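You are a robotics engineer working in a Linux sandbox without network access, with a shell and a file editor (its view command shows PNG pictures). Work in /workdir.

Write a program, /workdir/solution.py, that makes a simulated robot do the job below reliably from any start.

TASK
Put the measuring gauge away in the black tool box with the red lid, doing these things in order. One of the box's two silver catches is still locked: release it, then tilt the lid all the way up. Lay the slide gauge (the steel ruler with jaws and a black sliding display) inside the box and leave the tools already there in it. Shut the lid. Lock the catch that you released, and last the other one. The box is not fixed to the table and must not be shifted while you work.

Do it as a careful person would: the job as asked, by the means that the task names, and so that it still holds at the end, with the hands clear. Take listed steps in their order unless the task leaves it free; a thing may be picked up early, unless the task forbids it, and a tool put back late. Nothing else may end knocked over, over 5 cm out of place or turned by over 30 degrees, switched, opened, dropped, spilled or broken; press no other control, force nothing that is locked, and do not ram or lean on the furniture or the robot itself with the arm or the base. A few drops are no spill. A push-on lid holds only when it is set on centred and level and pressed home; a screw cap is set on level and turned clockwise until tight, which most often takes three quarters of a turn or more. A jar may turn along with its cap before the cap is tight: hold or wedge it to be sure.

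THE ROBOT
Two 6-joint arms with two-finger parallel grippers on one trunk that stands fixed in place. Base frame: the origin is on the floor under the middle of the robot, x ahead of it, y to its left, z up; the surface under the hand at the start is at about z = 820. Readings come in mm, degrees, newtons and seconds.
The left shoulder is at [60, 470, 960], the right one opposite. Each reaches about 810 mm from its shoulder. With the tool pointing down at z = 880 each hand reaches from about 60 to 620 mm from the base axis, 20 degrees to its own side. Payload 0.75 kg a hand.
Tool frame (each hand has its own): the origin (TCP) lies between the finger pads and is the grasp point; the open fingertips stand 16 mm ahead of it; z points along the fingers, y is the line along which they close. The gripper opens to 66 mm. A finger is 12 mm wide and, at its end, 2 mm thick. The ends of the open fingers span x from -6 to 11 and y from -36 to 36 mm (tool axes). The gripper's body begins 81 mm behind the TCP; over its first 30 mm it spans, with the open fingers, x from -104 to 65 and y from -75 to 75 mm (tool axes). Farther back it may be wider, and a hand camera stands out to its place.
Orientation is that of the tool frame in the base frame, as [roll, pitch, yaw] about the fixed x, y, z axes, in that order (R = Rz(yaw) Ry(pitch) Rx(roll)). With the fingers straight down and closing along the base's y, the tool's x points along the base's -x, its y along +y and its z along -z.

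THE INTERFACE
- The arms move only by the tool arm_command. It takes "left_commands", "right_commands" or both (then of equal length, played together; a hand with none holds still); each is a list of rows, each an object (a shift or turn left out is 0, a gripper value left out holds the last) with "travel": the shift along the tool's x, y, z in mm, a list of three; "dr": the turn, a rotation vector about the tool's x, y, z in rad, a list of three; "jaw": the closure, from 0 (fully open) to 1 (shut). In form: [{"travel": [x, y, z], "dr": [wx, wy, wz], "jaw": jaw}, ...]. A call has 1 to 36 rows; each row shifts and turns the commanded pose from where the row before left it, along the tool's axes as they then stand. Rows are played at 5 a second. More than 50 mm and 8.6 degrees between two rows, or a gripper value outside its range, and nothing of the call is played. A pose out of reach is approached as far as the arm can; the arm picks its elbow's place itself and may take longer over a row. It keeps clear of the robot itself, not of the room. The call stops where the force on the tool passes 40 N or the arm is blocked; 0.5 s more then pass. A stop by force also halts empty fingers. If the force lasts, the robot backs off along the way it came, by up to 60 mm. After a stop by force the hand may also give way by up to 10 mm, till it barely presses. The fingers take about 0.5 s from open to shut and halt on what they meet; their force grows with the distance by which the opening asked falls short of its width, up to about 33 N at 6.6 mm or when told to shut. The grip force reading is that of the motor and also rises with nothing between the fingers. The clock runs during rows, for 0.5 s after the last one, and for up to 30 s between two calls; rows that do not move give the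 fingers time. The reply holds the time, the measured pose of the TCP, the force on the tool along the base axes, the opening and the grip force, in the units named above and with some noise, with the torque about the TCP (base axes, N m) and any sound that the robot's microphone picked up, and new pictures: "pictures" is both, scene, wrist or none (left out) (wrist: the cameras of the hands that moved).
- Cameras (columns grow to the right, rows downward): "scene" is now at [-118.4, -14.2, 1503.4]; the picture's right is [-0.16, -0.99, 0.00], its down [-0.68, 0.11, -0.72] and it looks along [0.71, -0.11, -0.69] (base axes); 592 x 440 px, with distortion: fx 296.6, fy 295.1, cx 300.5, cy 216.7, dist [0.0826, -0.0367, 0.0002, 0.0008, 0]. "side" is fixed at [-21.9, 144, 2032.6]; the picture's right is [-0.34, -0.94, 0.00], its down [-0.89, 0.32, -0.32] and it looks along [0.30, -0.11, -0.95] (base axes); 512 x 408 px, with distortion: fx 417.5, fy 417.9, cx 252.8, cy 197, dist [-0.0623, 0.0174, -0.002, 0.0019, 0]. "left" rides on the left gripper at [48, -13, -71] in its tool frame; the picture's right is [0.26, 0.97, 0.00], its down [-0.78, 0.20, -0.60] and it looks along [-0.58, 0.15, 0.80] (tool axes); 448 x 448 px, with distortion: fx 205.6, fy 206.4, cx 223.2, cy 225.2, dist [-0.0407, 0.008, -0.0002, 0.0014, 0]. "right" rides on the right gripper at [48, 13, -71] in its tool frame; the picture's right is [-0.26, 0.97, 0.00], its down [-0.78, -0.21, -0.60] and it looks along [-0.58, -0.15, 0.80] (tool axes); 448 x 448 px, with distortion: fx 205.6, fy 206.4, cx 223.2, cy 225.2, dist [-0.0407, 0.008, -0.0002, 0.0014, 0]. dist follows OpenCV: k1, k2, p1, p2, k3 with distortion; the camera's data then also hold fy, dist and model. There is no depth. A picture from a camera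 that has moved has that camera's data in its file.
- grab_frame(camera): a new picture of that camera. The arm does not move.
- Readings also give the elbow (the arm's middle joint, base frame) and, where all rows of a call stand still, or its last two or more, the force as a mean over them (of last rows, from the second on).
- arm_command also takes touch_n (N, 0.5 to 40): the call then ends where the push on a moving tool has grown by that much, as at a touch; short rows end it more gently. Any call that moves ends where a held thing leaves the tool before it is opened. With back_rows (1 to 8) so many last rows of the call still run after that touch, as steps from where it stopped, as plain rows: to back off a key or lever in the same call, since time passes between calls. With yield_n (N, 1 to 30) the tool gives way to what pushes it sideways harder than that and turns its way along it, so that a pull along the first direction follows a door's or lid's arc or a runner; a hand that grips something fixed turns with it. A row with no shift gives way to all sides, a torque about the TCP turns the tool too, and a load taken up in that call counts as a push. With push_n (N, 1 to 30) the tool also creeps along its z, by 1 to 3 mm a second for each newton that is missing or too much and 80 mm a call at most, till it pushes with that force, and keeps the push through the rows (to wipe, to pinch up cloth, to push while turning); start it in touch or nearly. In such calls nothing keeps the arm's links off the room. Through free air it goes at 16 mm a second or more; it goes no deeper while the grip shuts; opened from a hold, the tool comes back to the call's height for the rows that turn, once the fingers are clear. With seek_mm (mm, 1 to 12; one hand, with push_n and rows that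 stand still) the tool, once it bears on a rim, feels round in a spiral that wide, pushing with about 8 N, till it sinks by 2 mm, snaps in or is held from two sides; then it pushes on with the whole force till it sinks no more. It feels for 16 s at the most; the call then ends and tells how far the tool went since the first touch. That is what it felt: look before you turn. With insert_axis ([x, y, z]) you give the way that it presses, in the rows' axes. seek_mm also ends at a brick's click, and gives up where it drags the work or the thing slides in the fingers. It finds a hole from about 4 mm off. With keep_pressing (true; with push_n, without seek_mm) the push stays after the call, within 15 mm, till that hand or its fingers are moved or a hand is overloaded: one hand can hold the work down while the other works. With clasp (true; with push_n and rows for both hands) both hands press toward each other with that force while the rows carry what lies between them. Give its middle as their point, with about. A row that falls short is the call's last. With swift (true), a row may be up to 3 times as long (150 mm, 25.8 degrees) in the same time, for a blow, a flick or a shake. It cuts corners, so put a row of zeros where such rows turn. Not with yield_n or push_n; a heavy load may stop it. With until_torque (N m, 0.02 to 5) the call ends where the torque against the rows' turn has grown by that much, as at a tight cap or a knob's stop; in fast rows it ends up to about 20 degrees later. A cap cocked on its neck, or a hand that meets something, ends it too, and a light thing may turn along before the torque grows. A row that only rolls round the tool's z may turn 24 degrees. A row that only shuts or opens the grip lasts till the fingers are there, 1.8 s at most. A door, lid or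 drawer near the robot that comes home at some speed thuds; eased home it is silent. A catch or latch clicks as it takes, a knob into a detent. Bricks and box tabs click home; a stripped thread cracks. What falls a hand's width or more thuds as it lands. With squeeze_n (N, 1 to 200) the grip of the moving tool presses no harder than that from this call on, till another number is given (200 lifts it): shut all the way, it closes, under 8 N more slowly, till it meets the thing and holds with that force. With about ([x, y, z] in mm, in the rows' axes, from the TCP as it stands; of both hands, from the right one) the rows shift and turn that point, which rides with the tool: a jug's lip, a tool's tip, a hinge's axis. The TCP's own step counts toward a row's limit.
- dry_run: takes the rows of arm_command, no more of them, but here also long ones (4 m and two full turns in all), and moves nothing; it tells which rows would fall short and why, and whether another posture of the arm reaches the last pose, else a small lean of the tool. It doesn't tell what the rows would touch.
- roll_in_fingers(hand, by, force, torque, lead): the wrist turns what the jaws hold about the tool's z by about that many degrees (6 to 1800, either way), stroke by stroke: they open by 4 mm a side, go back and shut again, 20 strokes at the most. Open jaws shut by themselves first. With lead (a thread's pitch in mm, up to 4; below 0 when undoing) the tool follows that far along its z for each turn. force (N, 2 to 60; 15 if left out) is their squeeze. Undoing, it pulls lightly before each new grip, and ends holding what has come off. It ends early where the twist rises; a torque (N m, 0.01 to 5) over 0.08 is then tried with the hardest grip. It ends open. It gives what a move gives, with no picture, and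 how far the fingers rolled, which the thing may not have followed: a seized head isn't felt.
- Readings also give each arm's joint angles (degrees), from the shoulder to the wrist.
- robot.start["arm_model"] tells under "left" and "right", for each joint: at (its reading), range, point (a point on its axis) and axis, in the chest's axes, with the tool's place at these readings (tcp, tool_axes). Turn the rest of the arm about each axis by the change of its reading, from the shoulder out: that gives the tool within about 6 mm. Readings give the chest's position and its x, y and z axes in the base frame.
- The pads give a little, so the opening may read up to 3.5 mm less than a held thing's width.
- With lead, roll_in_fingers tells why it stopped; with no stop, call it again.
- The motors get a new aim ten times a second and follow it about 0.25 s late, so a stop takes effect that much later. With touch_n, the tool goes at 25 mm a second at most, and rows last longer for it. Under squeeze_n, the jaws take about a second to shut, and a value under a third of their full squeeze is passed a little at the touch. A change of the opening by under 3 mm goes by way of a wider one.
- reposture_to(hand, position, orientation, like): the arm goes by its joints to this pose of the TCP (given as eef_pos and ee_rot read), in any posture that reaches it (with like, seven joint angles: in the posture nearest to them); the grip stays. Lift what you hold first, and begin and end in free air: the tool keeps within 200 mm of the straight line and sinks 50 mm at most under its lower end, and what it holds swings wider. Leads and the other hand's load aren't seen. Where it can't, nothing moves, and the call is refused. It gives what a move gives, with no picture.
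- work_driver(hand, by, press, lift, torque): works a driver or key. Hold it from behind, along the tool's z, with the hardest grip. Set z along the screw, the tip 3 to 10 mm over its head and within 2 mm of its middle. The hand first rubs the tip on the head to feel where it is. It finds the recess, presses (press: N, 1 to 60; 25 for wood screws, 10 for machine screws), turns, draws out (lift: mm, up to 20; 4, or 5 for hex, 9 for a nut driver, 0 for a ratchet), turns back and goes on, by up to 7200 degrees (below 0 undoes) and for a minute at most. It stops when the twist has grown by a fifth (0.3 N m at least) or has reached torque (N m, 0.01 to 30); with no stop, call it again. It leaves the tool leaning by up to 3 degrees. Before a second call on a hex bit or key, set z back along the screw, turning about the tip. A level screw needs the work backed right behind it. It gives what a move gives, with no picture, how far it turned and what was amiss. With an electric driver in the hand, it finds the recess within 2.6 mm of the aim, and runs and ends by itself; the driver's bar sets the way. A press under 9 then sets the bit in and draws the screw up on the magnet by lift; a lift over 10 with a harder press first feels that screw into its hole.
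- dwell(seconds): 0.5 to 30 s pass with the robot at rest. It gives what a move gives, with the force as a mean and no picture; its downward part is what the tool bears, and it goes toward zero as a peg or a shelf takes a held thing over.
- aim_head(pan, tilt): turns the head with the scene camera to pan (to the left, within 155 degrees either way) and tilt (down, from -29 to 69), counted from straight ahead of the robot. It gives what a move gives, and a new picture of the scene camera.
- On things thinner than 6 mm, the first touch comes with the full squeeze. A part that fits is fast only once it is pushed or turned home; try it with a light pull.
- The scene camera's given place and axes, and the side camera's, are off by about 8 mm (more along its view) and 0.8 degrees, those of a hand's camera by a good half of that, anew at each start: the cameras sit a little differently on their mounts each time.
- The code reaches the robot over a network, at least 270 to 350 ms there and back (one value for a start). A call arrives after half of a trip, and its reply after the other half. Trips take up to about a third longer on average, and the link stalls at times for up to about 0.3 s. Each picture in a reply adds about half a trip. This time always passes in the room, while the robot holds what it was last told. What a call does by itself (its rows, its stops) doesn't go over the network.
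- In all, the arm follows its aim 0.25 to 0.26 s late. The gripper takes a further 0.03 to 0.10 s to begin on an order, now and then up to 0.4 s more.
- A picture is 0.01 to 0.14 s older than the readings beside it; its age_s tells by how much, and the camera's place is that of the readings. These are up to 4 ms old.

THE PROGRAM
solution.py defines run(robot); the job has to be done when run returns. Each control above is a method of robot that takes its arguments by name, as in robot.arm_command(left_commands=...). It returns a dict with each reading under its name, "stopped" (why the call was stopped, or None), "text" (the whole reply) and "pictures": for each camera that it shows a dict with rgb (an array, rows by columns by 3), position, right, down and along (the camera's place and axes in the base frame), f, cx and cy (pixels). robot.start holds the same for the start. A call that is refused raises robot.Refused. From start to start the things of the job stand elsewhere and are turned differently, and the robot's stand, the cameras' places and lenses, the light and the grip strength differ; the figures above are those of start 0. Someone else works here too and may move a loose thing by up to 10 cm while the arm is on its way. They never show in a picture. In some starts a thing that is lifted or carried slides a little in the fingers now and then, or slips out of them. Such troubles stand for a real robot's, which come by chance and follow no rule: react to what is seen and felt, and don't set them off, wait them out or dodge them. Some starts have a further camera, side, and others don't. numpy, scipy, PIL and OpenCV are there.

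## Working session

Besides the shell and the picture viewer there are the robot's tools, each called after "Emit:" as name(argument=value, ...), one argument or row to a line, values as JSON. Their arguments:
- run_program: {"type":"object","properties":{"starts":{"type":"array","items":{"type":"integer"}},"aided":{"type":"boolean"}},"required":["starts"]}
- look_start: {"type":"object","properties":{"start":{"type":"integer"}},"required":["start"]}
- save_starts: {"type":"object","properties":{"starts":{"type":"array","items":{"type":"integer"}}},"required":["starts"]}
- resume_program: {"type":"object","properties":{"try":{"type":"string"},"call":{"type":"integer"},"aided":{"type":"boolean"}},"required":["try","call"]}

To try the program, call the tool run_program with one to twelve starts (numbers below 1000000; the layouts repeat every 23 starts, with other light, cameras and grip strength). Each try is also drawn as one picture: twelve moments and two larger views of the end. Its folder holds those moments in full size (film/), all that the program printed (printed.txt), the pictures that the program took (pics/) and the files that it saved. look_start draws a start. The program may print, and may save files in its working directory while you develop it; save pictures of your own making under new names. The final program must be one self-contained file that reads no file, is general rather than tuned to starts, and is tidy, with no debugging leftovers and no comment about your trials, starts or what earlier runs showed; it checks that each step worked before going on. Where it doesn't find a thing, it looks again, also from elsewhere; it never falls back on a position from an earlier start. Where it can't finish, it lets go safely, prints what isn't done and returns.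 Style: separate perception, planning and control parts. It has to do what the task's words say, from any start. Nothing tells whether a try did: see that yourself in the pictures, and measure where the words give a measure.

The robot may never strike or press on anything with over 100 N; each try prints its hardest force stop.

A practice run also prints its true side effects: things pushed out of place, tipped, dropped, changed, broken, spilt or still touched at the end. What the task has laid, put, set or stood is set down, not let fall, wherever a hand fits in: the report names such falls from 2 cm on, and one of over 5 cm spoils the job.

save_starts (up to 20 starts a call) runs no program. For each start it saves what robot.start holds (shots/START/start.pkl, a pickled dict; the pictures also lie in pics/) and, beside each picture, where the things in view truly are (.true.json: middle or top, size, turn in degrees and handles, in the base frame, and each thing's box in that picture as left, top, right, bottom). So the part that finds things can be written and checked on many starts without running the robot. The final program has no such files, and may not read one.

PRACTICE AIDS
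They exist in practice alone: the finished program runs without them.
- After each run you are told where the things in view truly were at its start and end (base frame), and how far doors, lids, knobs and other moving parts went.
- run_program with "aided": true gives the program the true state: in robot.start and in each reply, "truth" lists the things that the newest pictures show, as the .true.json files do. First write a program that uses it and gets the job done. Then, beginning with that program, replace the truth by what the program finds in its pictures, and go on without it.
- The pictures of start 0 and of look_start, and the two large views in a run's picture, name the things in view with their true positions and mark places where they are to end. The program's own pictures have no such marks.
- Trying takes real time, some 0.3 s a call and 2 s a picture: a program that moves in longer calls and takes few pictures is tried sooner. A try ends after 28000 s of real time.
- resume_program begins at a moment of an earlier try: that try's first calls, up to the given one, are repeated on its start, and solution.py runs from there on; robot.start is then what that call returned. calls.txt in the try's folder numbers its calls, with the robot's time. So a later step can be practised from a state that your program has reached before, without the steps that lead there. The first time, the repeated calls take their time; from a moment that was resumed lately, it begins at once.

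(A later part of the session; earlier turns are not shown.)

```bash
cd /workdir && cat src/p4_control.py src/p5_job.py
```

```text
# ======================================================================================
# Control
# ======================================================================================

# Paces, in mm to a row of a command.
BRISK, STEADY, EASY, GENTLE = 25.0, 10.0, 6.0, 4.0
OPEN, AJAR, SHUT = 0.0, 0.3, 1.0


class Stopped(Trouble):
    """The robot ended a move early."""


class Slipped(Trouble):
    """A hand has lost what it held."""


def size_of(step, pace):
    """How many rows a step takes at this pace."""
    return max(np.linalg.norm(step[:3]) / pace, np.degrees(np.linalg.norm(step[3:])) / min(6.0, pace / 2))


class Servo:
    """Turns one arm's postures into rows.  Each joint's command leads it by as much as it is seen to lag."""

    # The usual lead of a joint that turns up, and of one that turns down.
    USUAL_LEAD = np.radians([[0.15, 0.0, 0.25, 0.1, 0.1, 0.1], [-0.15, -1.4, -0.7, -0.1, -0.35, -0.1]])
    MOST_LEARNED = np.radians(1.5)
    DEAD_BAND = np.radians(0.06)

    def __init__(self, side, kinematics, reply):
        self.side, self.kinematics = side, kinematics
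        self.learned = np.zeros((2, 6))
        self.falling = np.zeros(6, bool)
        self.start_over(reply)

    def read(self, reply):
        roll, pitch, yaw = reply[self.side + "_ee_rot"]
        self.reading = pose(reply[self.side + "_eef_pos"]) @ turned(Z, yaw) @ turned(Y, pitch) @ turned(X, roll)
        self.joints = self.kinematics.solve(self.reading)

    def start_over(self, reply):
        self.read(reply)
        self.aim, self.wanted = self.reading, self.joints

    def waypoints(self, postures, pace):
        """One posture for each row, on the way through the given ones."""
        result = []
        for start, end in zip([self.wanted, *postures], postures):
            tools = self.kinematics.tool(np.linspace(start, end, 7))
            count = 6 * max(size_of(step_between(a, b), pace) for a, b in zip(tools, tools[1:]))
            result.extend(np.linspace(start, end, int(count) + 2)[1:])
        return result

    def rows_to(self, joints):
        turning = np.abs(joints - self.wanted) > self.DEAD_BAND
        self.falling = np.where(turning, joints < self.wanted, self.falling)
        self.wanted = np.where(turning | ((joints < self.wanted) == self.falling), joints, self.wanted)
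        start, self.aim = self.aim, self.kinematics.tool(joints + np.choose(self.falling, self.USUAL_LEAD + self.learned))
        whole = step_between(start, self.aim)
        parts = int(max(np.linalg.norm(whole[:3]) / 45, np.linalg.norm(whole[3:]) / 0.14)) + 1
        aims = [start @ nudge(whole * part / parts) for part in range(parts + 1)]
        return [{"travel": step[:3].tolist(), "dr": step[3:].tolist()} for step in map(step_between, aims, aims[1:])]

    def learn(self):
        """Takes up how far the joints fell short in a free move."""
        share = np.where([~self.falling, self.falling], 0.8, 0.3)
        self.learned = np.clip(self.learned + share * (self.wanted - self.joints), -self.MOST_LEARNED, self.MOST_LEARNED)
        self.wanted = self.joints


class Rig:
    """The robot, moved and read in the box frame."""

    ROWS_IN_A_CALL = 36
    STILL = {"travel": [0.0, 0.0, 0.0]}

    def __init__(self, robot):
        self.robot, self.reply = robot, robot.start
        self.kinematics = {side: Kinematics(robot.start, side) for side in SIDES}
        self.servos = {side: Servo(side, self.kinematics[side], robot.start) for side in SIDES}
        self.mounts, self.backdrops = ({side: [] for side in SIDES} for _ in range(2))
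        self.head = robot.start["head pan, tilt"]
        self.calibration = Calibration(self.kinematics, self.search_box())
        self.scene = Scene(self.calibration, {side: servo.joints for side, servo in self.servos.items()})
        self.sounds = []
        for side in SIDES:
            self.learn_mount(side, robot.start)
        self.head_view()

    def tool(self, side):
        return self.calibration.tool(side, self.servos[side].joints)

    def opening(self, side):
        return self.reply[side + "_opening"]

    def take(self, reply):
        self.reply = reply
        self.sounds.append(str(reply.get("heard")))
        for side, servo in self.servos.items():
            before = servo.reading
            servo.read(reply)
            self.calibration.arm_moved(side, apart(before, servo.reading))
            self.scene.joints[side] = servo.joints

    def send(self, side, rows, **options):
        self.take(self.robot.arm_command(**{side + "_commands": rows}, **options))
        reason = self.reply["stopped"] or ("out of reach" if "out of reach" in self.reply["text"] else None)
        if reason:
            self.servos[side].start_over(self.reply)
        if len(self.scene.loads[side]) and self.opening(side) < 8:
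            raise Slipped(f"the gauge slipped out of the {side} hand")
        if reason:
            raise Stopped(f"the {side} arm was stopped: {reason}")

    def play(self, side, postures, pace, pressing=False):
        servo, rows = self.servos[side], []
        for joints in servo.waypoints(postures, pace):
            if len(rows) > self.ROWS_IN_A_CALL - 4:
                self.send(side, rows)
                rows = []
            rows += servo.rows_to(joints)
        self.send(side, rows)
        if not pressing:
            servo.learn()

    def move(self, side, tools, pace=STEADY, pressing=False):
        """Moves a tool through poses on straight lines."""
        path = []
        for start, end in zip([self.tool(side), *tools], tools):
            step = step_between(start, end)
            path += [start @ nudge(step * part) for part in np.linspace(0, 1, int(size_of(step, BRISK)) + 2)[1:]]
        postures = self.calibration.joints_for(side, path)
        if not np.all(np.abs(np.diff([self.servos[side].joints, *postures], axis=0)) < 1):
            raise Trouble(f"the {side} arm cannot follow a path")
        self.play(side, postures, pace, pressing)

    def settle(self, side, tool, tolerance=1.5):
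        """Corrects a tool in free air until its fingertips are where a pose puts them."""
        for _ in range(4):
            if np.linalg.norm(carry(self.tool(side), FINGERTIP) - carry(tool, FINGERTIP)) < tolerance:
                break
            self.move(side, [tool], GENTLE)

    def travel(self, side, tool):
        self.travel_to_posture(side, self.calibration.joints_for(side, tool))

    def park(self, side):
        rest = self.kinematics[side].rest
        if np.abs(self.servos[side].joints - rest).max() > 0.05:
            self.travel_to_posture(side, rest)

    def travel_to_posture(self, side, joints):
        try:
            self.play(side, plan_route(self.scene, side, joints), BRISK)
        except Stopped:
            self.play(side, plan_route(self.scene, side, joints), STEADY)

    def grip(self, side, jaw):
        self.send(side, [{"jaw": jaw}, self.STILL, self.STILL])

    def search_box(self):
        pan, tilt = self.head
        for turn in (0, 30, -30, 60, -60):
            if turn:
                self.reply = self.robot.aim_head(pan=pan + turn, tilt=tilt)
            picture = Picture(self.reply["pictures"]["scene"])
            box = find_shut_box(picture, picture.stated_pose, TABLE_Z)
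            if box is not None:
                return box
        raise Trouble("the tool box is nowhere to be seen")

    def learn_mount(self, side, reply):
        """Finds a hand's camera on its tool.  The brightest of several pictures sets the dark fingers off best."""
        data = reply["pictures"][side]
        self.backdrops[side].append(data["rgb"])
        picture = Picture({**data, "rgb": np.max(self.backdrops[side], 0)})
        stated = inverse(self.servos[side].reading) @ picture.stated_pose
        self.mounts[side].append(fit_mount(picture, stated, reply[side + "_opening"]))

    def mount(self, side):
        return max(self.mounts[side], key=lambda fit: fit[1])[0]

    def hide_arm(self, picture, camera, side):
        centres, radii = self.scene.balls(side, self.servos[side].joints[None], fingers=True)
        picture.hide_balls(carry(inverse(camera), centres[0]), radii + 8)

    def head_view(self, lids=()):
        picture = Picture(self.reply["pictures"]["scene"])
        return self.view(picture, functools.partial(self.calibration.head_camera, picture.stated_pose), SIDES, lids)

    def look_with_head(self, spot, lids=()):
        x, y, z = carry(self.calibration.box(), spot) - self.robot.start["pictures"]["scene"]["position"]
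        self.take(self.robot.aim_head(pan=yaw_of((x, y)), tilt=min(yaw_of((np.hypot(x, y), -z)), 65.0)))
        return self.head_view(lids)

    def look(self, side, lids=()):
        self.send(side, [self.STILL], pictures="wrist")
        if self.opening(side) > FULL_OPENING - 3 and len(self.mounts[side]) < 3:
            self.learn_mount(side, self.reply)
        picture, mount = Picture(self.reply["pictures"][side]), self.mount(side)
        for hull in both_fingers(FINGER_HULL, self.opening(side)):
            picture.hide(carry(inverse(mount), hull), 5)

        def camera_of(state=None):
            return self.calibration.tool(side, self.servos[side].joints, state) @ mount

        return self.view(picture, camera_of, [other_side(side)], lids)

    def view(self, picture, camera_of, arms_in_view, lids):
        """Lets the calibration learn from a picture.  Given angles near which the lid may be, it measures that too."""
        for side in arms_in_view:
            self.hide_arm(picture, camera_of(), side)
        fit = self.calibration.absorb(picture, camera_of, lids or [self.scene.lid], 3.0 * bool(lids),
                                      self.scene.catches)
        return View(picture, camera_of(), fit)


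# ======================================================================================
# The job
# ======================================================================================

LOCKED_BELOW, RELEASED_ABOVE = 5.0, 45.0
PLAY = 3.0
ATTEMPTS = 3


class LidHand:
    """An open hand that carries the lid along a stroke.  Its angle is None while it is clear of the lid."""

    def __init__(self, rig, stroke):
        self.rig, self.stroke, self.side = rig, stroke, stroke.side
        self.angle = None

    def wait_at(self, angle):
        self.rig.travel(self.side, self.stroke.at(angle, STAND_OFF))

    def engage(self, angle):
        """Slides the fingers round the lid from their place of waiting."""
        rig, side, at = self.rig, self.side, self.stroke.at
        rig.move(side, [at(angle, 45)])
        rig.look(side, [rig.scene.lid] * (0 < rig.scene.lid < LID_OPEN))
        rig.move(side, [at(angle, 38)], GENTLE)
        rig.settle(side, at(angle, 38), 2.5)
        self.angle = angle
        rig.move(side, [at(angle, 8)], EASY)
        rig.move(side, [at(angle)], GENTLE)

    def swing(self, end):
        for angle in np.linspace(self.angle, end, int(abs(end - self.angle) / 15) + 3)[1:]:
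            self.rig.move(self.side, self.stroke.arc(self.angle, angle), EASY)
            self.angle = angle
        self.rig.settle(self.side, self.stroke.at(end), 5)

    def leave(self):
        self.rig.move(self.side, [self.stroke.at(self.angle, STAND_OFF)])
        self.angle = None


class Job:
    def __init__(self, robot):
        self.rig = Rig(robot)
        self.scene = self.rig.scene
        self.lifter = self.fork = None
        self.grasp = None

    def inspect_catch(self, catch):
        """Looks at a catch from above, and gives its angle."""
        self.scene.catches[catch] = None
        self.rig.park(other_side(catch))
        for side, tool in catch_lookouts(self.scene, catch):
            self.rig.travel(side, tool)
            if self.rig.opening(side) < FULL_OPENING - 3:
                self.rig.grip(side, OPEN)
            view = self.rig.look(side)
            angle, score = measure_catch(view.picture, view.camera, catch)
            if is_good(view.fit) and score > 0.4:
                self.scene.catches[catch] = angle
                return angle
        raise Trouble(f"the {catch} catch cannot be made out")

    def release_catch(self, catch):
        rig = self.rig
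        for _ in range(ATTEMPTS):
            stroke, angle = plan_release(self.scene, catch), self.scene.catches[catch]
            side = stroke.side
            rig.travel(side, stroke.at(0, 45))
            rig.grip(side, SHUT)
            rig.move(side, [stroke.at(angle, rise=14)])
            rig.look(side)
            rig.move(side, [stroke.at(angle, rise=6)], GENTLE)
            rig.move(side, [stroke.at(angle)], GENTLE)
            for start, end in itertools.pairwise(np.linspace(angle, CATCH_OPEN - 3, 5)):
                rig.move(side, stroke.arc(start, end), GENTLE)
            rig.move(side, [pose(-25 * X) @ stroke.at(CATCH_OPEN, rise=15), stroke.at(CATCH_OPEN, 80)])
            rig.calibration.box_may_have_moved(2)
            if self.inspect_catch(catch) > RELEASED_ABOVE:
                return
        raise Trouble(f"the {catch} catch does not open")

    def lock_catch(self, catch):
        rig = self.rig
        rig.park(other_side(catch))
        for attempt in range(ATTEMPTS):
            stroke = plan_lock(self.scene, catch)
            side = stroke.side
            rig.travel(side, stroke.at(80, 50))
            rig.look(side)
            rig.grip(side, SHUT)
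            rig.move(side, [pose(-22 * X) @ stroke.at(80)])
            rig.settle(side, pose(-22 * X) @ stroke.at(80))
            rig.move(side, [stroke.at(80), stroke.at(70)], GENTLE)
            rig.sounds.clear()
            for start, end in itertools.pairwise([70, 55, 40, 26, 17, *range(12, -4 - 3 * attempt, -3)]):
                rig.move(side, stroke.arc(start, end), GENTLE)
                if end < 20 and any("click" in sound for sound in rig.sounds):
                    break
            rig.move(side, [pose(-40 * X) @ stroke.at(10)])
            rig.calibration.box_may_have_moved(2)
            self.scene.catches[catch] = None
            if self.inspect_catch(catch) < LOCKED_BELOW:
                return
        raise Trouble(f"the {catch} catch does not lock")

    def measure_lid(self, side, *likely):
        """Looks which of the likely angles the lid is near, and gives its angle."""
        fit = self.rig.look(side, likely).fit
        if not is_good(fit):
            fit = self.rig.look_with_head((0, 0, RIM_Z), likely).fit
        if not is_good(fit):
            raise Trouble("the lid cannot be made out")
        self.scene.lid = 0.0 if fit.lid < 2 else LID_OPEN if fit.lid > LID_OPEN - 5 else float(fit.lid)
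        return self.scene.lid

    def open_lid(self):
        lifter, fork = self.lifter, self.fork = [LidHand(self.rig, stroke) for stroke in plan_lid(self.scene)]
        for hand, angle in ((fork, HANDOVER), (lifter, -PLAY)):
            hand.wait_at(angle)
            self.rig.look(hand.side)
        lifter.engage(-PLAY)
        lifter.swing(HANDOVER)
        if self.measure_lid(fork.side, HANDOVER, 0) < HANDOVER - 7:
            raise Trouble("the lid does not come up")
        fork.engage(self.scene.lid)
        lifter.swing(HANDOVER - 7)
        lifter.leave()
        fork.swing(LID_OPEN)
        fork.leave()
        self.rig.calibration.box_may_have_moved(2)
        if self.measure_lid(fork.side, LID_OPEN, 0) != LID_OPEN:
            raise Trouble("the lid does not stay open")

    def shut_lid(self):
        lifter, fork = self.lifter, self.fork = [LidHand(self.rig, stroke) for stroke in plan_lid(self.scene)]
        self.rig.park(lifter.side)
        fork.wait_at(LID_OPEN)
        self.rig.look(fork.side)
        lifter.wait_at(HANDOVER - 7)
        fork.engage(LID_OPEN)
        fork.swing(HANDOVER)
        angle = self.measure_lid(lifter.side, HANDOVER - 4, 0, LID_OPEN)
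        if not 0 < angle < 2 * HANDOVER:
            raise Trouble("the lid has not followed the hand")
        lifter.engage(angle - PLAY)
        lifter.swing(angle + 4)
        fork.leave()
        lifter.swing(-PLAY)
        lifter.leave()
        self.rig.calibration.box_may_have_moved(2)
        if self.measure_lid(lifter.side, 0) != 0:
            raise Trouble("the lid does not go down fully")

    def overlook(self, spot, handier):
        side, tool = plan_overlook(self.scene, spot, {side: self.rig.mount(side) for side in SIDES}, handier)
        self.rig.park(other_side(side))
        self.rig.travel(side, tool)
        return self.rig.look(side)

    def views_of_table(self, side):
        """Ever more views in which the gauge may show, beginning with that of a hand which was near it."""
        rig = self.rig
        if side:
            yield rig.look(side)
        for side in SIDES:
            rig.park(side)
        for y in (-300, 300):
            yield rig.look_with_head((0, y, 0))
        for x, y in ((0, 0), (-80, -400), (80, -330), (-200, -100), (-200, 100), (-80, 330)):
            try:
                yield self.overlook((x, y), "left" if y > 0 else "right")
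            except Trouble:
                continue

    def search_gauge(self, side=None):
        """The gauge's pose, and the view in which it was found."""
        for view in self.views_of_table(side):
            gauge = find_gauge(view)
            if gauge is not None:
                return gauge, view
        raise Trouble("the gauge is nowhere to be seen")

    def hold(self, side, grasp):
        """Notes how a hand holds the gauge; None if it does not."""
        self.grasp, balls = grasp, gauge_balls()
        self.scene.loads[side] = balls[:0] if grasp is None else np.c_[carry(inverse(grasp), balls[:, :3]), balls[:, 3]]

    def pick(self, side, grasp, gauge):
        """Takes the gauge up, unless it turns out to lie elsewhere."""
        rig = self.rig
        rig.park(other_side(side))
        rig.travel(side, backed(gauge @ grasp, *HOVER))
        for rise, leeway, pace in ((24, 40, STEADY), (4, 15, GENTLE), (-2, 8, GENTLE)):
            seen = find_gauge(rig.look(side), carry(gauge, DIGITS)[2])
            if seen is None or apart(gauge @ grasp, seen @ grasp) > leeway:
                break
            gauge = seen
            rig.move(side, [backed(gauge @ grasp, rise=rise)], pace, pressing=rise < 0)
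        else:
            rig.grip(side, SHUT)
            if abs(rig.opening(side) - SLIDER_WIDTH) < 5:
                self.hold(side, grasp)
            else:
                rig.grip(side, OPEN)
            rig.move(side, [backed(gauge @ grasp, rise=15)], GENTLE)
        rig.move(side, [backed(gauge @ grasp, *HOVER)])
        return self.grasp is not None

    def check_grasp(self, side):
        """Looks how the gauge now sits in the fingers, and tells whether that is much as it was."""
        rig, before = self.rig, self.grasp
        view, expected = rig.look(side), rig.tool(side) @ inverse(before)
        seen = find_gauge(view, carry(expected, DIGITS)[2], yaw_of(expected[:3, 0]) + np.arange(-12, 13, 2))
        if seen is not None and np.linalg.norm(carry(inverse(seen) @ rig.tool(side), FINGERTIP) - DIGITS) < 45:
            self.hold(side, inverse(seen) @ rig.tool(side))
        return apart(before, self.grasp) < 15

    def lay(self, side, choices):
        """Sets the gauge down on one of the places, and draws the hand back."""
        rig = self.rig
        self.check_grasp(side)
        for _ in range(ATTEMPTS):
            place, approach = plan_laying(self.scene, side, self.grasp, choices)
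            rig.travel(side, backed(place @ self.grasp, *approach))
            if self.check_grasp(side):
                break
        rig.move(side, [backed(place @ self.grasp, *OVER_THE_FLOOR)])
        self.check_grasp(side)
        tool = place @ self.grasp
        rig.move(side, [backed(tool, rise=10)], GENTLE)
        rig.move(side, [backed(tool, rise=-6)], GENTLE, pressing=True)
        self.hold(side, None)
        rig.grip(side, AJAR)
        rig.move(side, [backed(tool, *OVER_THE_FLOOR)], EASY)
        rig.move(side, [backed(tool, *approach)])
        rig.grip(side, OPEN)

    def stow_gauge(self):
        gauge, view = self.search_gauge()
        self.scene.tall_things, on_table = find_bottle(view), places_on_table(map_table(view))
        in_box = places_in_box(map_box_floor(self.overlook((-10, 0), "left" if gauge[1, 3] > 0 else "right")))
        for _ in range(10):
            side, grasp, places = plan_carriage(self.scene, gauge, in_box, on_table)
            try:
                laid = self.pick(side, grasp, gauge)
                if laid:
                    self.lay(side, (places, on_table))
            except Slipped:
                laid = False
                self.hold(side, None)
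                self.rig.grip(side, OPEN)
            gauge, _ = self.search_gauge(side)
            if laid and is_in_box(gauge):
                return
        raise Trouble("the gauge cannot be got into the box")
```

```bash
cd /workdir && cat src/p2_things.py src/e8.py src/x_log.py my/lib.py my/ed.py my/log.sh my/t4.py my/t_plan.py
```

```text
# ======================================================================================
# Perception: catches, gauge, and what stands in the way
# ======================================================================================

def measure_catch(picture, camera, side):
    """The angle at which a catch's edges fit the picture best, and how well they do (0 to 1)."""
    eye, angles, scores = camera[:3, 3], np.arange(0, CATCH_OPEN + 1, 2), []
    for angle in angles:
        blocks = [Block(catch_frame(side, angle), np.array(low, float), np.array(high, float), UNSURE)
                  for low, high in CATCH_PARTS]
        points, along = map(np.vstack, zip(*(block_edges(block, eye, rounded=False) for block in blocks)))
        pixels, tangents = picture.across(carry(inverse(camera), points), along @ camera[:3, :3])
        seen = (cast_rays(blocks, eye, points - eye)[0] > 0.995) & picture.shows(pixels)
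        normals = (tangents[:, ::-1] * [1, -1])[:, None]
        colours = np.log(sample(picture.colour, pixels[:, None] + np.arange(-2, 3)[:, None] * 0.8 * normals) + 20)
        contrast = np.linalg.norm(colours[:, 2:] - colours[:, :-2], axis=-1).max(1)
        scores.append(np.sum(np.tanh(contrast / 0.7) * seen) / (seen.sum() + 8))
    return angles[np.argmax(scores)], max(scores)


class TopView:
    """A view's picture laid onto a level plane of the box frame."""

    def __init__(self, view, height, middle=(0, 0), half_size=(520, 860), cell=3.0):
        self.points, pixels = from_above(view.picture, view.camera, height, middle, half_size, cell)
        self.seen = view.picture.shows(pixels) & ((self.points - view.camera[:3, 3]) @ view.camera[:3, 2] > 0)
        self.colour = sample(view.picture.colour, pixels)
        self.red, self.green, self.blue = cv2.split(self.colour)
        self.cell = cell

    def patches(self, mask, least_area):
        """The points of each connected patch that is seen of a mask, the largest first."""
        _, labels, stats, _ = cv2.connectedComponentsWithStats((mask & self.seen).astype(np.uint8))
        areas = stats[1:, cv2.CC_STAT_AREA] * self.cell ** 2
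        return [self.points[labels == index + 1] for index in np.argsort(-areas) if areas[index] >= least_area]

    def density(self, mask, blur):
        """A function that tells, for an array of points, how much of their surroundings the mask covers."""
        smooth = cv2.GaussianBlur(mask.astype(np.float32), (0, 0), blur / self.cell)
        return lambda points: sample(smooth, (points[..., :2] - self.points[0, 0, :2]) / self.cell)


def match_gauge(view, digits, yaws):
    """The rough pose of a level gauge whose digits show where a point does, and how well it suits the picture."""
    picture, to_eye = view.picture, view.camera[:3, 3] - digits
    points, _, outward = points_on(DISPLAY_EDGES + SLIDER_EDGES + BEAM_EDGES + JAW_EDGES, 6)
    pixel_size = np.linalg.norm(to_eye) / picture.focal[0]
    best, steps = np.zeros(2), np.arange(-3, 4)
    for gap, *changes in ((3, yaws, 0.05 * steps[1:]), (1.2, steps, 0.015 * steps)):
        tried = best + list(itertools.product(*changes))
        yaw, nearer = tried.T
        trials = pose(digits + nearer[:, None] * to_eye) @ turned(Z, yaw) @ pose(-DIGITS)
        across = outward * np.clip(1.5 * pixel_size, gap, 5)
        pixels = [picture.project(carry(inverse(view.camera) @ trials, points + k * across)) for k in (-1, 1, 3)]
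        inside, outside, beyond = (np.log(sample(picture.colour, p) + 15) for p in pixels)
        contrast = np.linalg.norm(inside - outside, axis=-1) - 0.5 * np.linalg.norm(outside - beyond, axis=-1)
        seen = np.all([picture.shows(p) for p in pixels], 0)
        scores = np.sum(np.tanh(contrast / 0.4).clip(0) * seen, 1) / (seen.sum(1) + 0.25 * len(points))
        scores -= 0.2 * pixel_size ** 2 * np.abs(nearer)
        best = tried[scores.argmax()]
    return trials[scores.argmax()], scores.max()


def fit_gauge(view, gauge):
    """Refines the gauge's pose by its sharp edges, and gives the share of them that fits."""
    picture, guess = view.picture, inverse(view.camera) @ gauge @ pose(DIGITS)
    points, along, outward = points_on(DISPLAY_EDGES + SCALE_EDGES + BEAM_EDGES, 3)
    dark_inside = np.arange(len(points))[:, None] < len(points_on(DISPLAY_EDGES + SCALE_EDGES, 3)[0])

    def strength(pixels, normals):
        step = sample(picture.colour, pixels + normals) - sample(picture.colour, pixels - normals)
        return np.where(dark_inside, step.mean(-1), np.abs(step).mean(-1))

    def in_camera(values):
        return guess @ nudge(values) @ pose(-DIGITS)

    values, prior = np.zeros(6), np.diag(np.repeat([6, 0.05], 3) ** -2)
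    for reach in (np.array([3.5, 3.5, 2.5, 1.8, 1.3, 1]) * picture.focal[0] / np.linalg.norm(guess[:3, 3])).clip(2):
        frame = in_camera(values)
        pixels, normals = edge_normals(picture, carry(frame, points), *(np.array([along, outward]) @ frame[:3, :3].T))
        found, good = search_across(pixels, normals, reach, strength, 3)
        good &= picture.shows(pixels)

        def misses(trial):
            return np.sum((picture.project(carry(in_camera(trial), points)) - found) * normals, 1)[good]

        values = fit_edges(misses, values, prior, reach / 4, 0.5)[0]
    return view.camera @ in_camera(values), np.sum(np.abs(misses(values)) < 0.7) / (picture.shows(pixels).sum() + 10)


def find_digits(view, height):
    """Where the picture shows the glowing cyan of the gauge's digits, on a level plane."""
    top = TopView(view, height)
    cyan = np.minimum(top.green, top.blue) - top.red - np.abs(top.green - top.blue) / 2
    glowing = cv2.dilate((cyan > 0.1 * (top.green + top.red) + 8).astype(np.uint8), np.ones((3, 3), np.uint8))
    return [patch.mean(0) for patch in top.patches(glowing > 0, 120) if np.ptp(patch, axis=0).max() < 70]


def find_gauge(view, height=DIGITS[2], yaws=range(0, 360, 2)):
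    """The pose of the gauge, if it is seen with its digits at about this height; or None."""
    matches = [match_gauge(view, digits, yaws) for digits in find_digits(view, height)[:4]]
    gauge, score = max(matches, key=lambda match: match[1], default=(None, 0))
    if score < 0.3:
        return None
    to_eye = view.camera[:3, 3] - carry(gauge, DIGITS)
    if np.linalg.norm(to_eye) > 1.5 * view.picture.focal[0]:
        return gauge
    fits = []
    for pitch, nearer in itertools.product((0, 12, -12, 24, -24), (0, 0.06, -0.06)):
        fitted, share = fit_gauge(view, pose(nearer * to_eye) @ gauge @ turned(Y, pitch, DIGITS))
        fits.append((fitted, share - 0.5 * np.linalg.norm(fitted[:2, 2])))
    return max(fits, key=lambda fit: fit[1])[0]


def is_in_box(gauge):
    points = carry(gauge, gauge_balls()[:, :3])
    return bool(np.all(np.abs(points) < [*BOX_HALF, RIM_Z - 10]))


def find_bottle(view):
    """Blocks round the body and the head of the green spray bottle, if it is in view."""
    top = TopView(view, BOTTLE_GREEN_Z)
    green = top.green - np.maximum(top.red, top.blue) > 0.1 * (top.green + top.red) + 3
    beside_box = np.abs(top.points[..., 1]) > BOX_HALF[1] + 30
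    return [Block(pose(patch.mean(0) * [1, 1, 0]), np.array([-half, -half, low]), np.array([half, half, high]), OUTSIDE)
            for patch in top.patches(green & beside_box, 4000)[:1] for half, low, high in BOTTLE_PARTS]


def map_box_floor(view):
    """How cluttered the box is round a point, on its floor or just above.

    Walls, edges and colours count as clutter, and so does what is not seen.
    """
    clutter = False
    for height in (FLOOR_Z + 20, FLOOR_Z):
        top = TopView(view, height, half_size=BOX_HALF + 30)
        shade = np.log(top.colour + 15)
        edges = cv2.morphologyEx(shade, cv2.MORPH_GRADIENT, np.ones((3, 3), np.uint8)).max(-1) > 0.25
        tint = shade - shade.mean(-1, keepdims=True)
        floor = np.all(np.abs(top.points[..., :2]) < BOX_HALF - 8, -1) & top.seen
        coloured = np.linalg.norm(tint - np.median(tint[floor], 0), axis=-1) > 0.2
        clutter = clutter | edges | coloured | ~floor
    return top.density(clutter, 12)


def map_table(view):
    """How much of the table round a point is not bare wood."""
    top = TopView(view, 0)
    wood = (top.red > top.green) & (top.green > 0.55 * top.red) & (top.blue < 0.75 * top.red) & (top.red > 70)
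    return top.density(~(wood & top.seen), 15)


def run(robot):
    j=Job(robot)
    j.inspect_catch('right');j.inspect_catch('left');j.release_catch('left')
    j.open_lid();j.stow_gauge();j.shut_lid();j.lock_catch('left');j.lock_catch('right');j.rig.park('right')
import pickle,builtins,sys,time,traceback
LOG=[];OUT=open('out.txt','w');NCALL=[0]
def fm(x):
    if isinstance(x,np.ndarray): return str(np.round(x,1).tolist()).replace(' ','')
    return round(float(x),2) if isinstance(x,(float,np.floating)) else x
def say(*a): builtins.print(*map(fm,a),file=OUT,flush=True)
def where():
    st=[f for f in traceback.extract_stack() if f.name not in('where','_take','_view','send','play','_play','run','_run','<module>','travel_to_posture','<lambda>') and 'solution' in f.filename]
    return '>'.join(f.name for f in st[-3:])
TR={}
def truthline(r):
    for t in r.get('truth',[]):TR[t['name']]=t
    if 'truth' not in r: return ''
    T={t['name']:t for t in r['truth']}
    return ' '.join('%s%s'%(n[0],T[n]['now']) for n in('left catch','right catch','tool box lid') if n in T)+' '+' '.join('%d,%d'%tuple(T[n]['pivot'][:2]) for n in('left catch','right catch') if n in T)+(' G%d,%d,%d'%tuple(T['slide gauge']['centre'])+' y%s t%s'%(T['slide gauge']['yaw'],T['slide gauge']['tilt']) if 'slide gauge' in T else '')
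_take0=Rig.take
def _take(self,reply):
    NCALL[0]+=1;_take0(self,reply)
    if reply.get('heard') or reply['stopped']: say('   !!',NCALL[0],reply.get('heard'),reply['stopped'])
    extra=[l[:150] for l in reply['text'].split('\n') if l and not l.startswith(('t:','left_','right_','chest','head pan','left joints','right joints','stops so','heard'))]
    if extra: say('   ??',extra)
Rig.take=_take
_play0=Rig.play
def _play(self,side,postures,pace,pressing=False):
    _play0(self,side,postures,pace,pressing);s=self.servos[side]
    tip=carry(self.tool(side),FINGERTIP);want=carry(self.calibration.tool(side,postures[-1]),FINGERTIP)
    LOG.append(dict(n=NCALL[0],kind='move',side=side,q=s.joints,want=postures[-1],cmd=s.kinematics.solve(s.aim),falling=s.falling,tool=self.tool(side),truth=self.reply.get('truth'),where=where()))
    say(NCALL[0],where(),side[0],tip.round().astype(int),'e',tip-want,'F',np.round(self.reply[side+'_contact_force']).astype(int),truthline(self.reply))
Rig.play=_play
_view0=Rig.view
def _view(self,picture,camera_of,arms,lid_doubt):
    side=other_side(arms[0]) if len(arms)==1 else None
    a=carry(self.tool(side),FINGERTIP) if side else camera_of()[:3,3];c0=camera_of();cal0=(self.calibration.state.copy(),self.calibration.spread.copy())
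    v=_view0(self,picture,camera_of,arms,lid_doubt)
    b=carry(self.tool(side),FINGERTIP) if side else camera_of()[:3,3]
    LOG.append(dict(n=NCALL[0],kind='view',side=side,pic=self.reply['pictures'][side or 'scene'],hidden=np.packbits(picture.hidden),camera=v.camera,camera0=c0,cal0=cal0,first_box=self.calibration.first_box,joints=dict(self.scene.joints),mount=self.mount(side) if side else None,opening=self.opening(side) if side else 0,fit=tuple(v.fit),lid=self.scene.lid,lid_doubt=lid_doubt,catches=dict(self.scene.catches),box=self.calibration.box(),tool=self.tool(side) if side else None,truth=self.reply.get('truth'),where=where()))
    say(NCALL[0],where(),'VIEW',(side or 'h')[0],'fit %.2f %d lid %.1f jump'%(v.fit.share,v.fit.count,v.fit.lid),b-a,'box',self.calibration.box()[:2,3],'%.1f'%yaw_of(self.calibration.box()[:3,0]))
    return v
Rig.view=_view
def traced(name,show):
    f=globals()[name]
    def g(*a,**k):
        r=f(*a,**k);say('   ',name,*show(r));return r
    globals()[name]=g
traced('measure_catch',lambda r:r)
traced('fit_mount',lambda r:(r[0][:3,3],r[1]))
traced('find_gauge',lambda g:[None] if g is None else (carry(g,DIGITS),yaw_of(g[:3,0]),'tilt',np.degrees(g[2,:2])))
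traced('plan_carriage',lambda c:(c.side,'point',c.grasp[:3,2]*10,'x',c.grasp[:3,0]*10,'to',c.places.approach))
traced('plan_laying',lambda c:(c[0][:3,3],yaw_of(c[0][:3,0])))
_hold0=Job.hold
def _hold(self,side,g):
    _hold0(self,side,g)
    if g is not None: say('    hold tip',carry(g,FINGERTIP),'point',np.degrees(np.arcsin(g[:2,2])))
Job.hold=_hold
traced('find_bottle',lambda b:[b[0].frame[:2,3]] if b else [None])
_grip0=Rig.grip
def _grip(self,side,*a,**k):
    _grip0(self,side,*a,**k);say(NCALL[0],'grip',a,self.opening(side),self.reply[side+'_grasp_force'],carry(self.tool(side),FINGERTIP),truthline(self.reply))
Rig.grip=_grip
_run=run
def run(robot):
    t=time.process_time();LOG.append(dict(kind='start',n=0,start={k:v for k,v in robot.start.items() if k!='pictures'}))
    try:_run(robot)
    except Exception: say(traceback.format_exc()[-900:])
    finally: say('cpu',time.process_time()-t);pickle.dump(LOG,open('log.pkl','wb'))
import pickle,sys,time,glob
sys.path.insert(0,'my')
from mont import mont
exec(''.join(open(f'src/{f}.py').read() for f in('p0_head','p1_perception','p2_things','p3_planning','p4_control','p5_job')))
def views(run):
    out=[]
    for e in pickle.load(open(f'runs/{run}/log.pkl','rb')):
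        if e['kind']=='view':
            P=Picture(e['pic']);P.hidden=np.unpackbits(e['hidden'])[:P.hidden.size].reshape(P.hidden.shape).copy()
            e['view']=View(P,e['camera'],BoxFit(*e['fit']));e['T']={t['name']:t for t in e['truth'] or []};e['run']=run;out.append(e)
    return out
def bgr(P,s=1,gamma=.7):
    return cv2.resize((255*(P.rgb[...,::-1]/255.)**gamma).astype(np.uint8),None,fx=s,fy=s,interpolation=cv2.INTER_CUBIC)
def dots(im,px,s,c=(0,255,0),r=1):
    for q in px.reshape(-1,2): cv2.circle(im,tuple(np.round((q+.5)*s-.5).astype(int)),r,c,-1)
    return im
def sub(path,old,new):
    path='/workdir/src/'+path+'.py';s=open(path).read();assert s.count(old)==1,(path,old[:50],s.count(old));open(path,'w').write(s.replace(old,new))
def between(path,a,b,new):
    path='/workdir/src/'+path+'.py';s=open(path).read();i=s.index(a);j=s.index(b,i) if b else len(s);open(path,'w').write(s[:i]+new+s[j:])
P0,P1,P2,P3,P4,P5='p0_head','p1_perception','p2_things','p3_planning','p4_control','p5_job'
#!/bin/sh
# my/log.sh run from to : compact log between call numbers
awk -v a=$2 -v b=$3 '/^[0-9]+ /{n=$1} n>=a&&n<=b' /workdir/runs/$1/out.txt | grep -v '??' | sed 's/l70.0 r70.0 t105.0 [-0-9,]* [-0-9,]*//; s/stow_gauge>//; s/ box \[.*//' | cut -c1-${4:-135}
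exec(open('my/t_plan.py').read().split("if __name__")[0].replace("'p3_planning'","'p2_things','p3_planning'"))
L=pickle.load(open('runs/007_start0/log.pkl','rb'));e=L[91];P=Picture(e['r']['pictures']['right']);M=e['M']['right']
for h in both_fingers(FINGER_HULL,66):P.hide(carry(inverse(M),h),5)
v=View(P,e['tool']['right']@M,None);floor=map_box_floor(v);tv=TopView(v,4,half_size=BOX_HALF+30,cell=1);beds=places_in_box(floor)
ims=[tv.colour[...,::-1].astype(np.uint8),cv2.cvtColor((floor(tv.points)*255).astype(np.uint8),cv2.COLOR_GRAY2BGR)]
print(v.camera[:3,3],beds.prices.round())
c0=cheapest
def cheapest(o,c,w):
    o=list(o)
    if 'gauge' in w: print('   costs',[round(float(x[0]),1) for x in o],end=' ')
    return c0(o,c,w)
for s in range(23):
    sc,T,b=make(s);sc.lid=105;sc.catches={'left':70,'right':70};g=T['slide gauge'];t=time.time()
    r=pickle.load(open(f'shots/{s}/start.pkl','rb'));P=Picture(r['pictures']['scene']);hv=View(P,pose(-b)@P.stated_pose,None);table=places_on_table(map_table(hv))
    G=pose(np.array([*g['centre'][:2],820])-b)@turned(Z,g['yaw'])@pose([0,19,0])
    c=plan_carriage(sc,G,beds,table);o=plan_overlook(sc,(-10,0),e['M'],'right');pl=plan_laying(sc,c.side,c.grasp,[c.places])[0]
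    print(s,b[:2],c.side,c.grasp[:3,2].round(2),c.grasp[0,0].round(),pl[:3,3],round(yaw_of(pl[:3,0])),o[0],(o[1]@e['M'][o[0]])[:3,2].round(1),carry(o[1],FINGERTIP).round(),'%.1fs'%(time.time()-t))
cv2.imwrite('my/a.png',np.hstack(ims))
import pickle,sys,time
sys.path.insert(0,'my')
from lay import truth
exec(''.join(open(f'src/{f}.py').read() for f in('p0_head','p1_perception','p3_planning')))
np.set_printoptions(linewidth=220,suppress=True)
def make(s):
    r=pickle.load(open(f'shots/{s}/start.pkl','rb'));T=truth(s);K={k:Kinematics(r,k) for k in SIDES}
    b=np.array(T['tool box lid']['pivot'])-[102,0,120];sc=Scene(Calibration(K,pose(b)),{k:K[k].rest for k in SIDES})
    bo=np.array(T['spray bottle']['centre'] if 'spray bottle' in T else [620,-490,0])-b
    sc.tall_things=[Block(pose([*bo[:2],0]),np.array([-45,-45,0]),np.array([45,45,230]),0)]
    return sc,T,b
def J(sc,s,a,back=0): return s.side[0]+str(np.degrees(sc.calibration.joints_for(s.side,s.at(a,back))).round().astype(int)[2:].tolist()).replace(' ','')
if __name__=='__main__':
  for s in [0,1,2,3,5,10,12,15,17,21]:
    sc,T,b=make(s);K=sc.calibration.kinematics['right']
    if s==0:
        q=K.rest+np.random.randn(5,6)*.3;print(np.abs(K.solve(K.tool(q))-q).max(),np.abs(K.tool(K.solve(K.tool(q[0])))-K.tool(q[0])).max())
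    t=time.time();sc.catches={'left':0,'right':70};r=plan_release(sc,'left');sc.catches['left']=70
    l,f=plan_lid(sc);a=plan_lock(sc,'left');c=plan_lock(sc,'right')
    print(s,b[:2],'rel',J(sc,r,0),r.price,'lift',J(sc,l,0),l.price,'fork',J(sc,f,19),J(sc,f,105),round(f.price,2),[round(sc.effort(f.side,[f.at(x)],lid=x)[0],1) for x in(19,105)],'lock',J(sc,a,80),a.price,J(sc,c,80),c.price,'%.1fs'%(time.time()-t))
```

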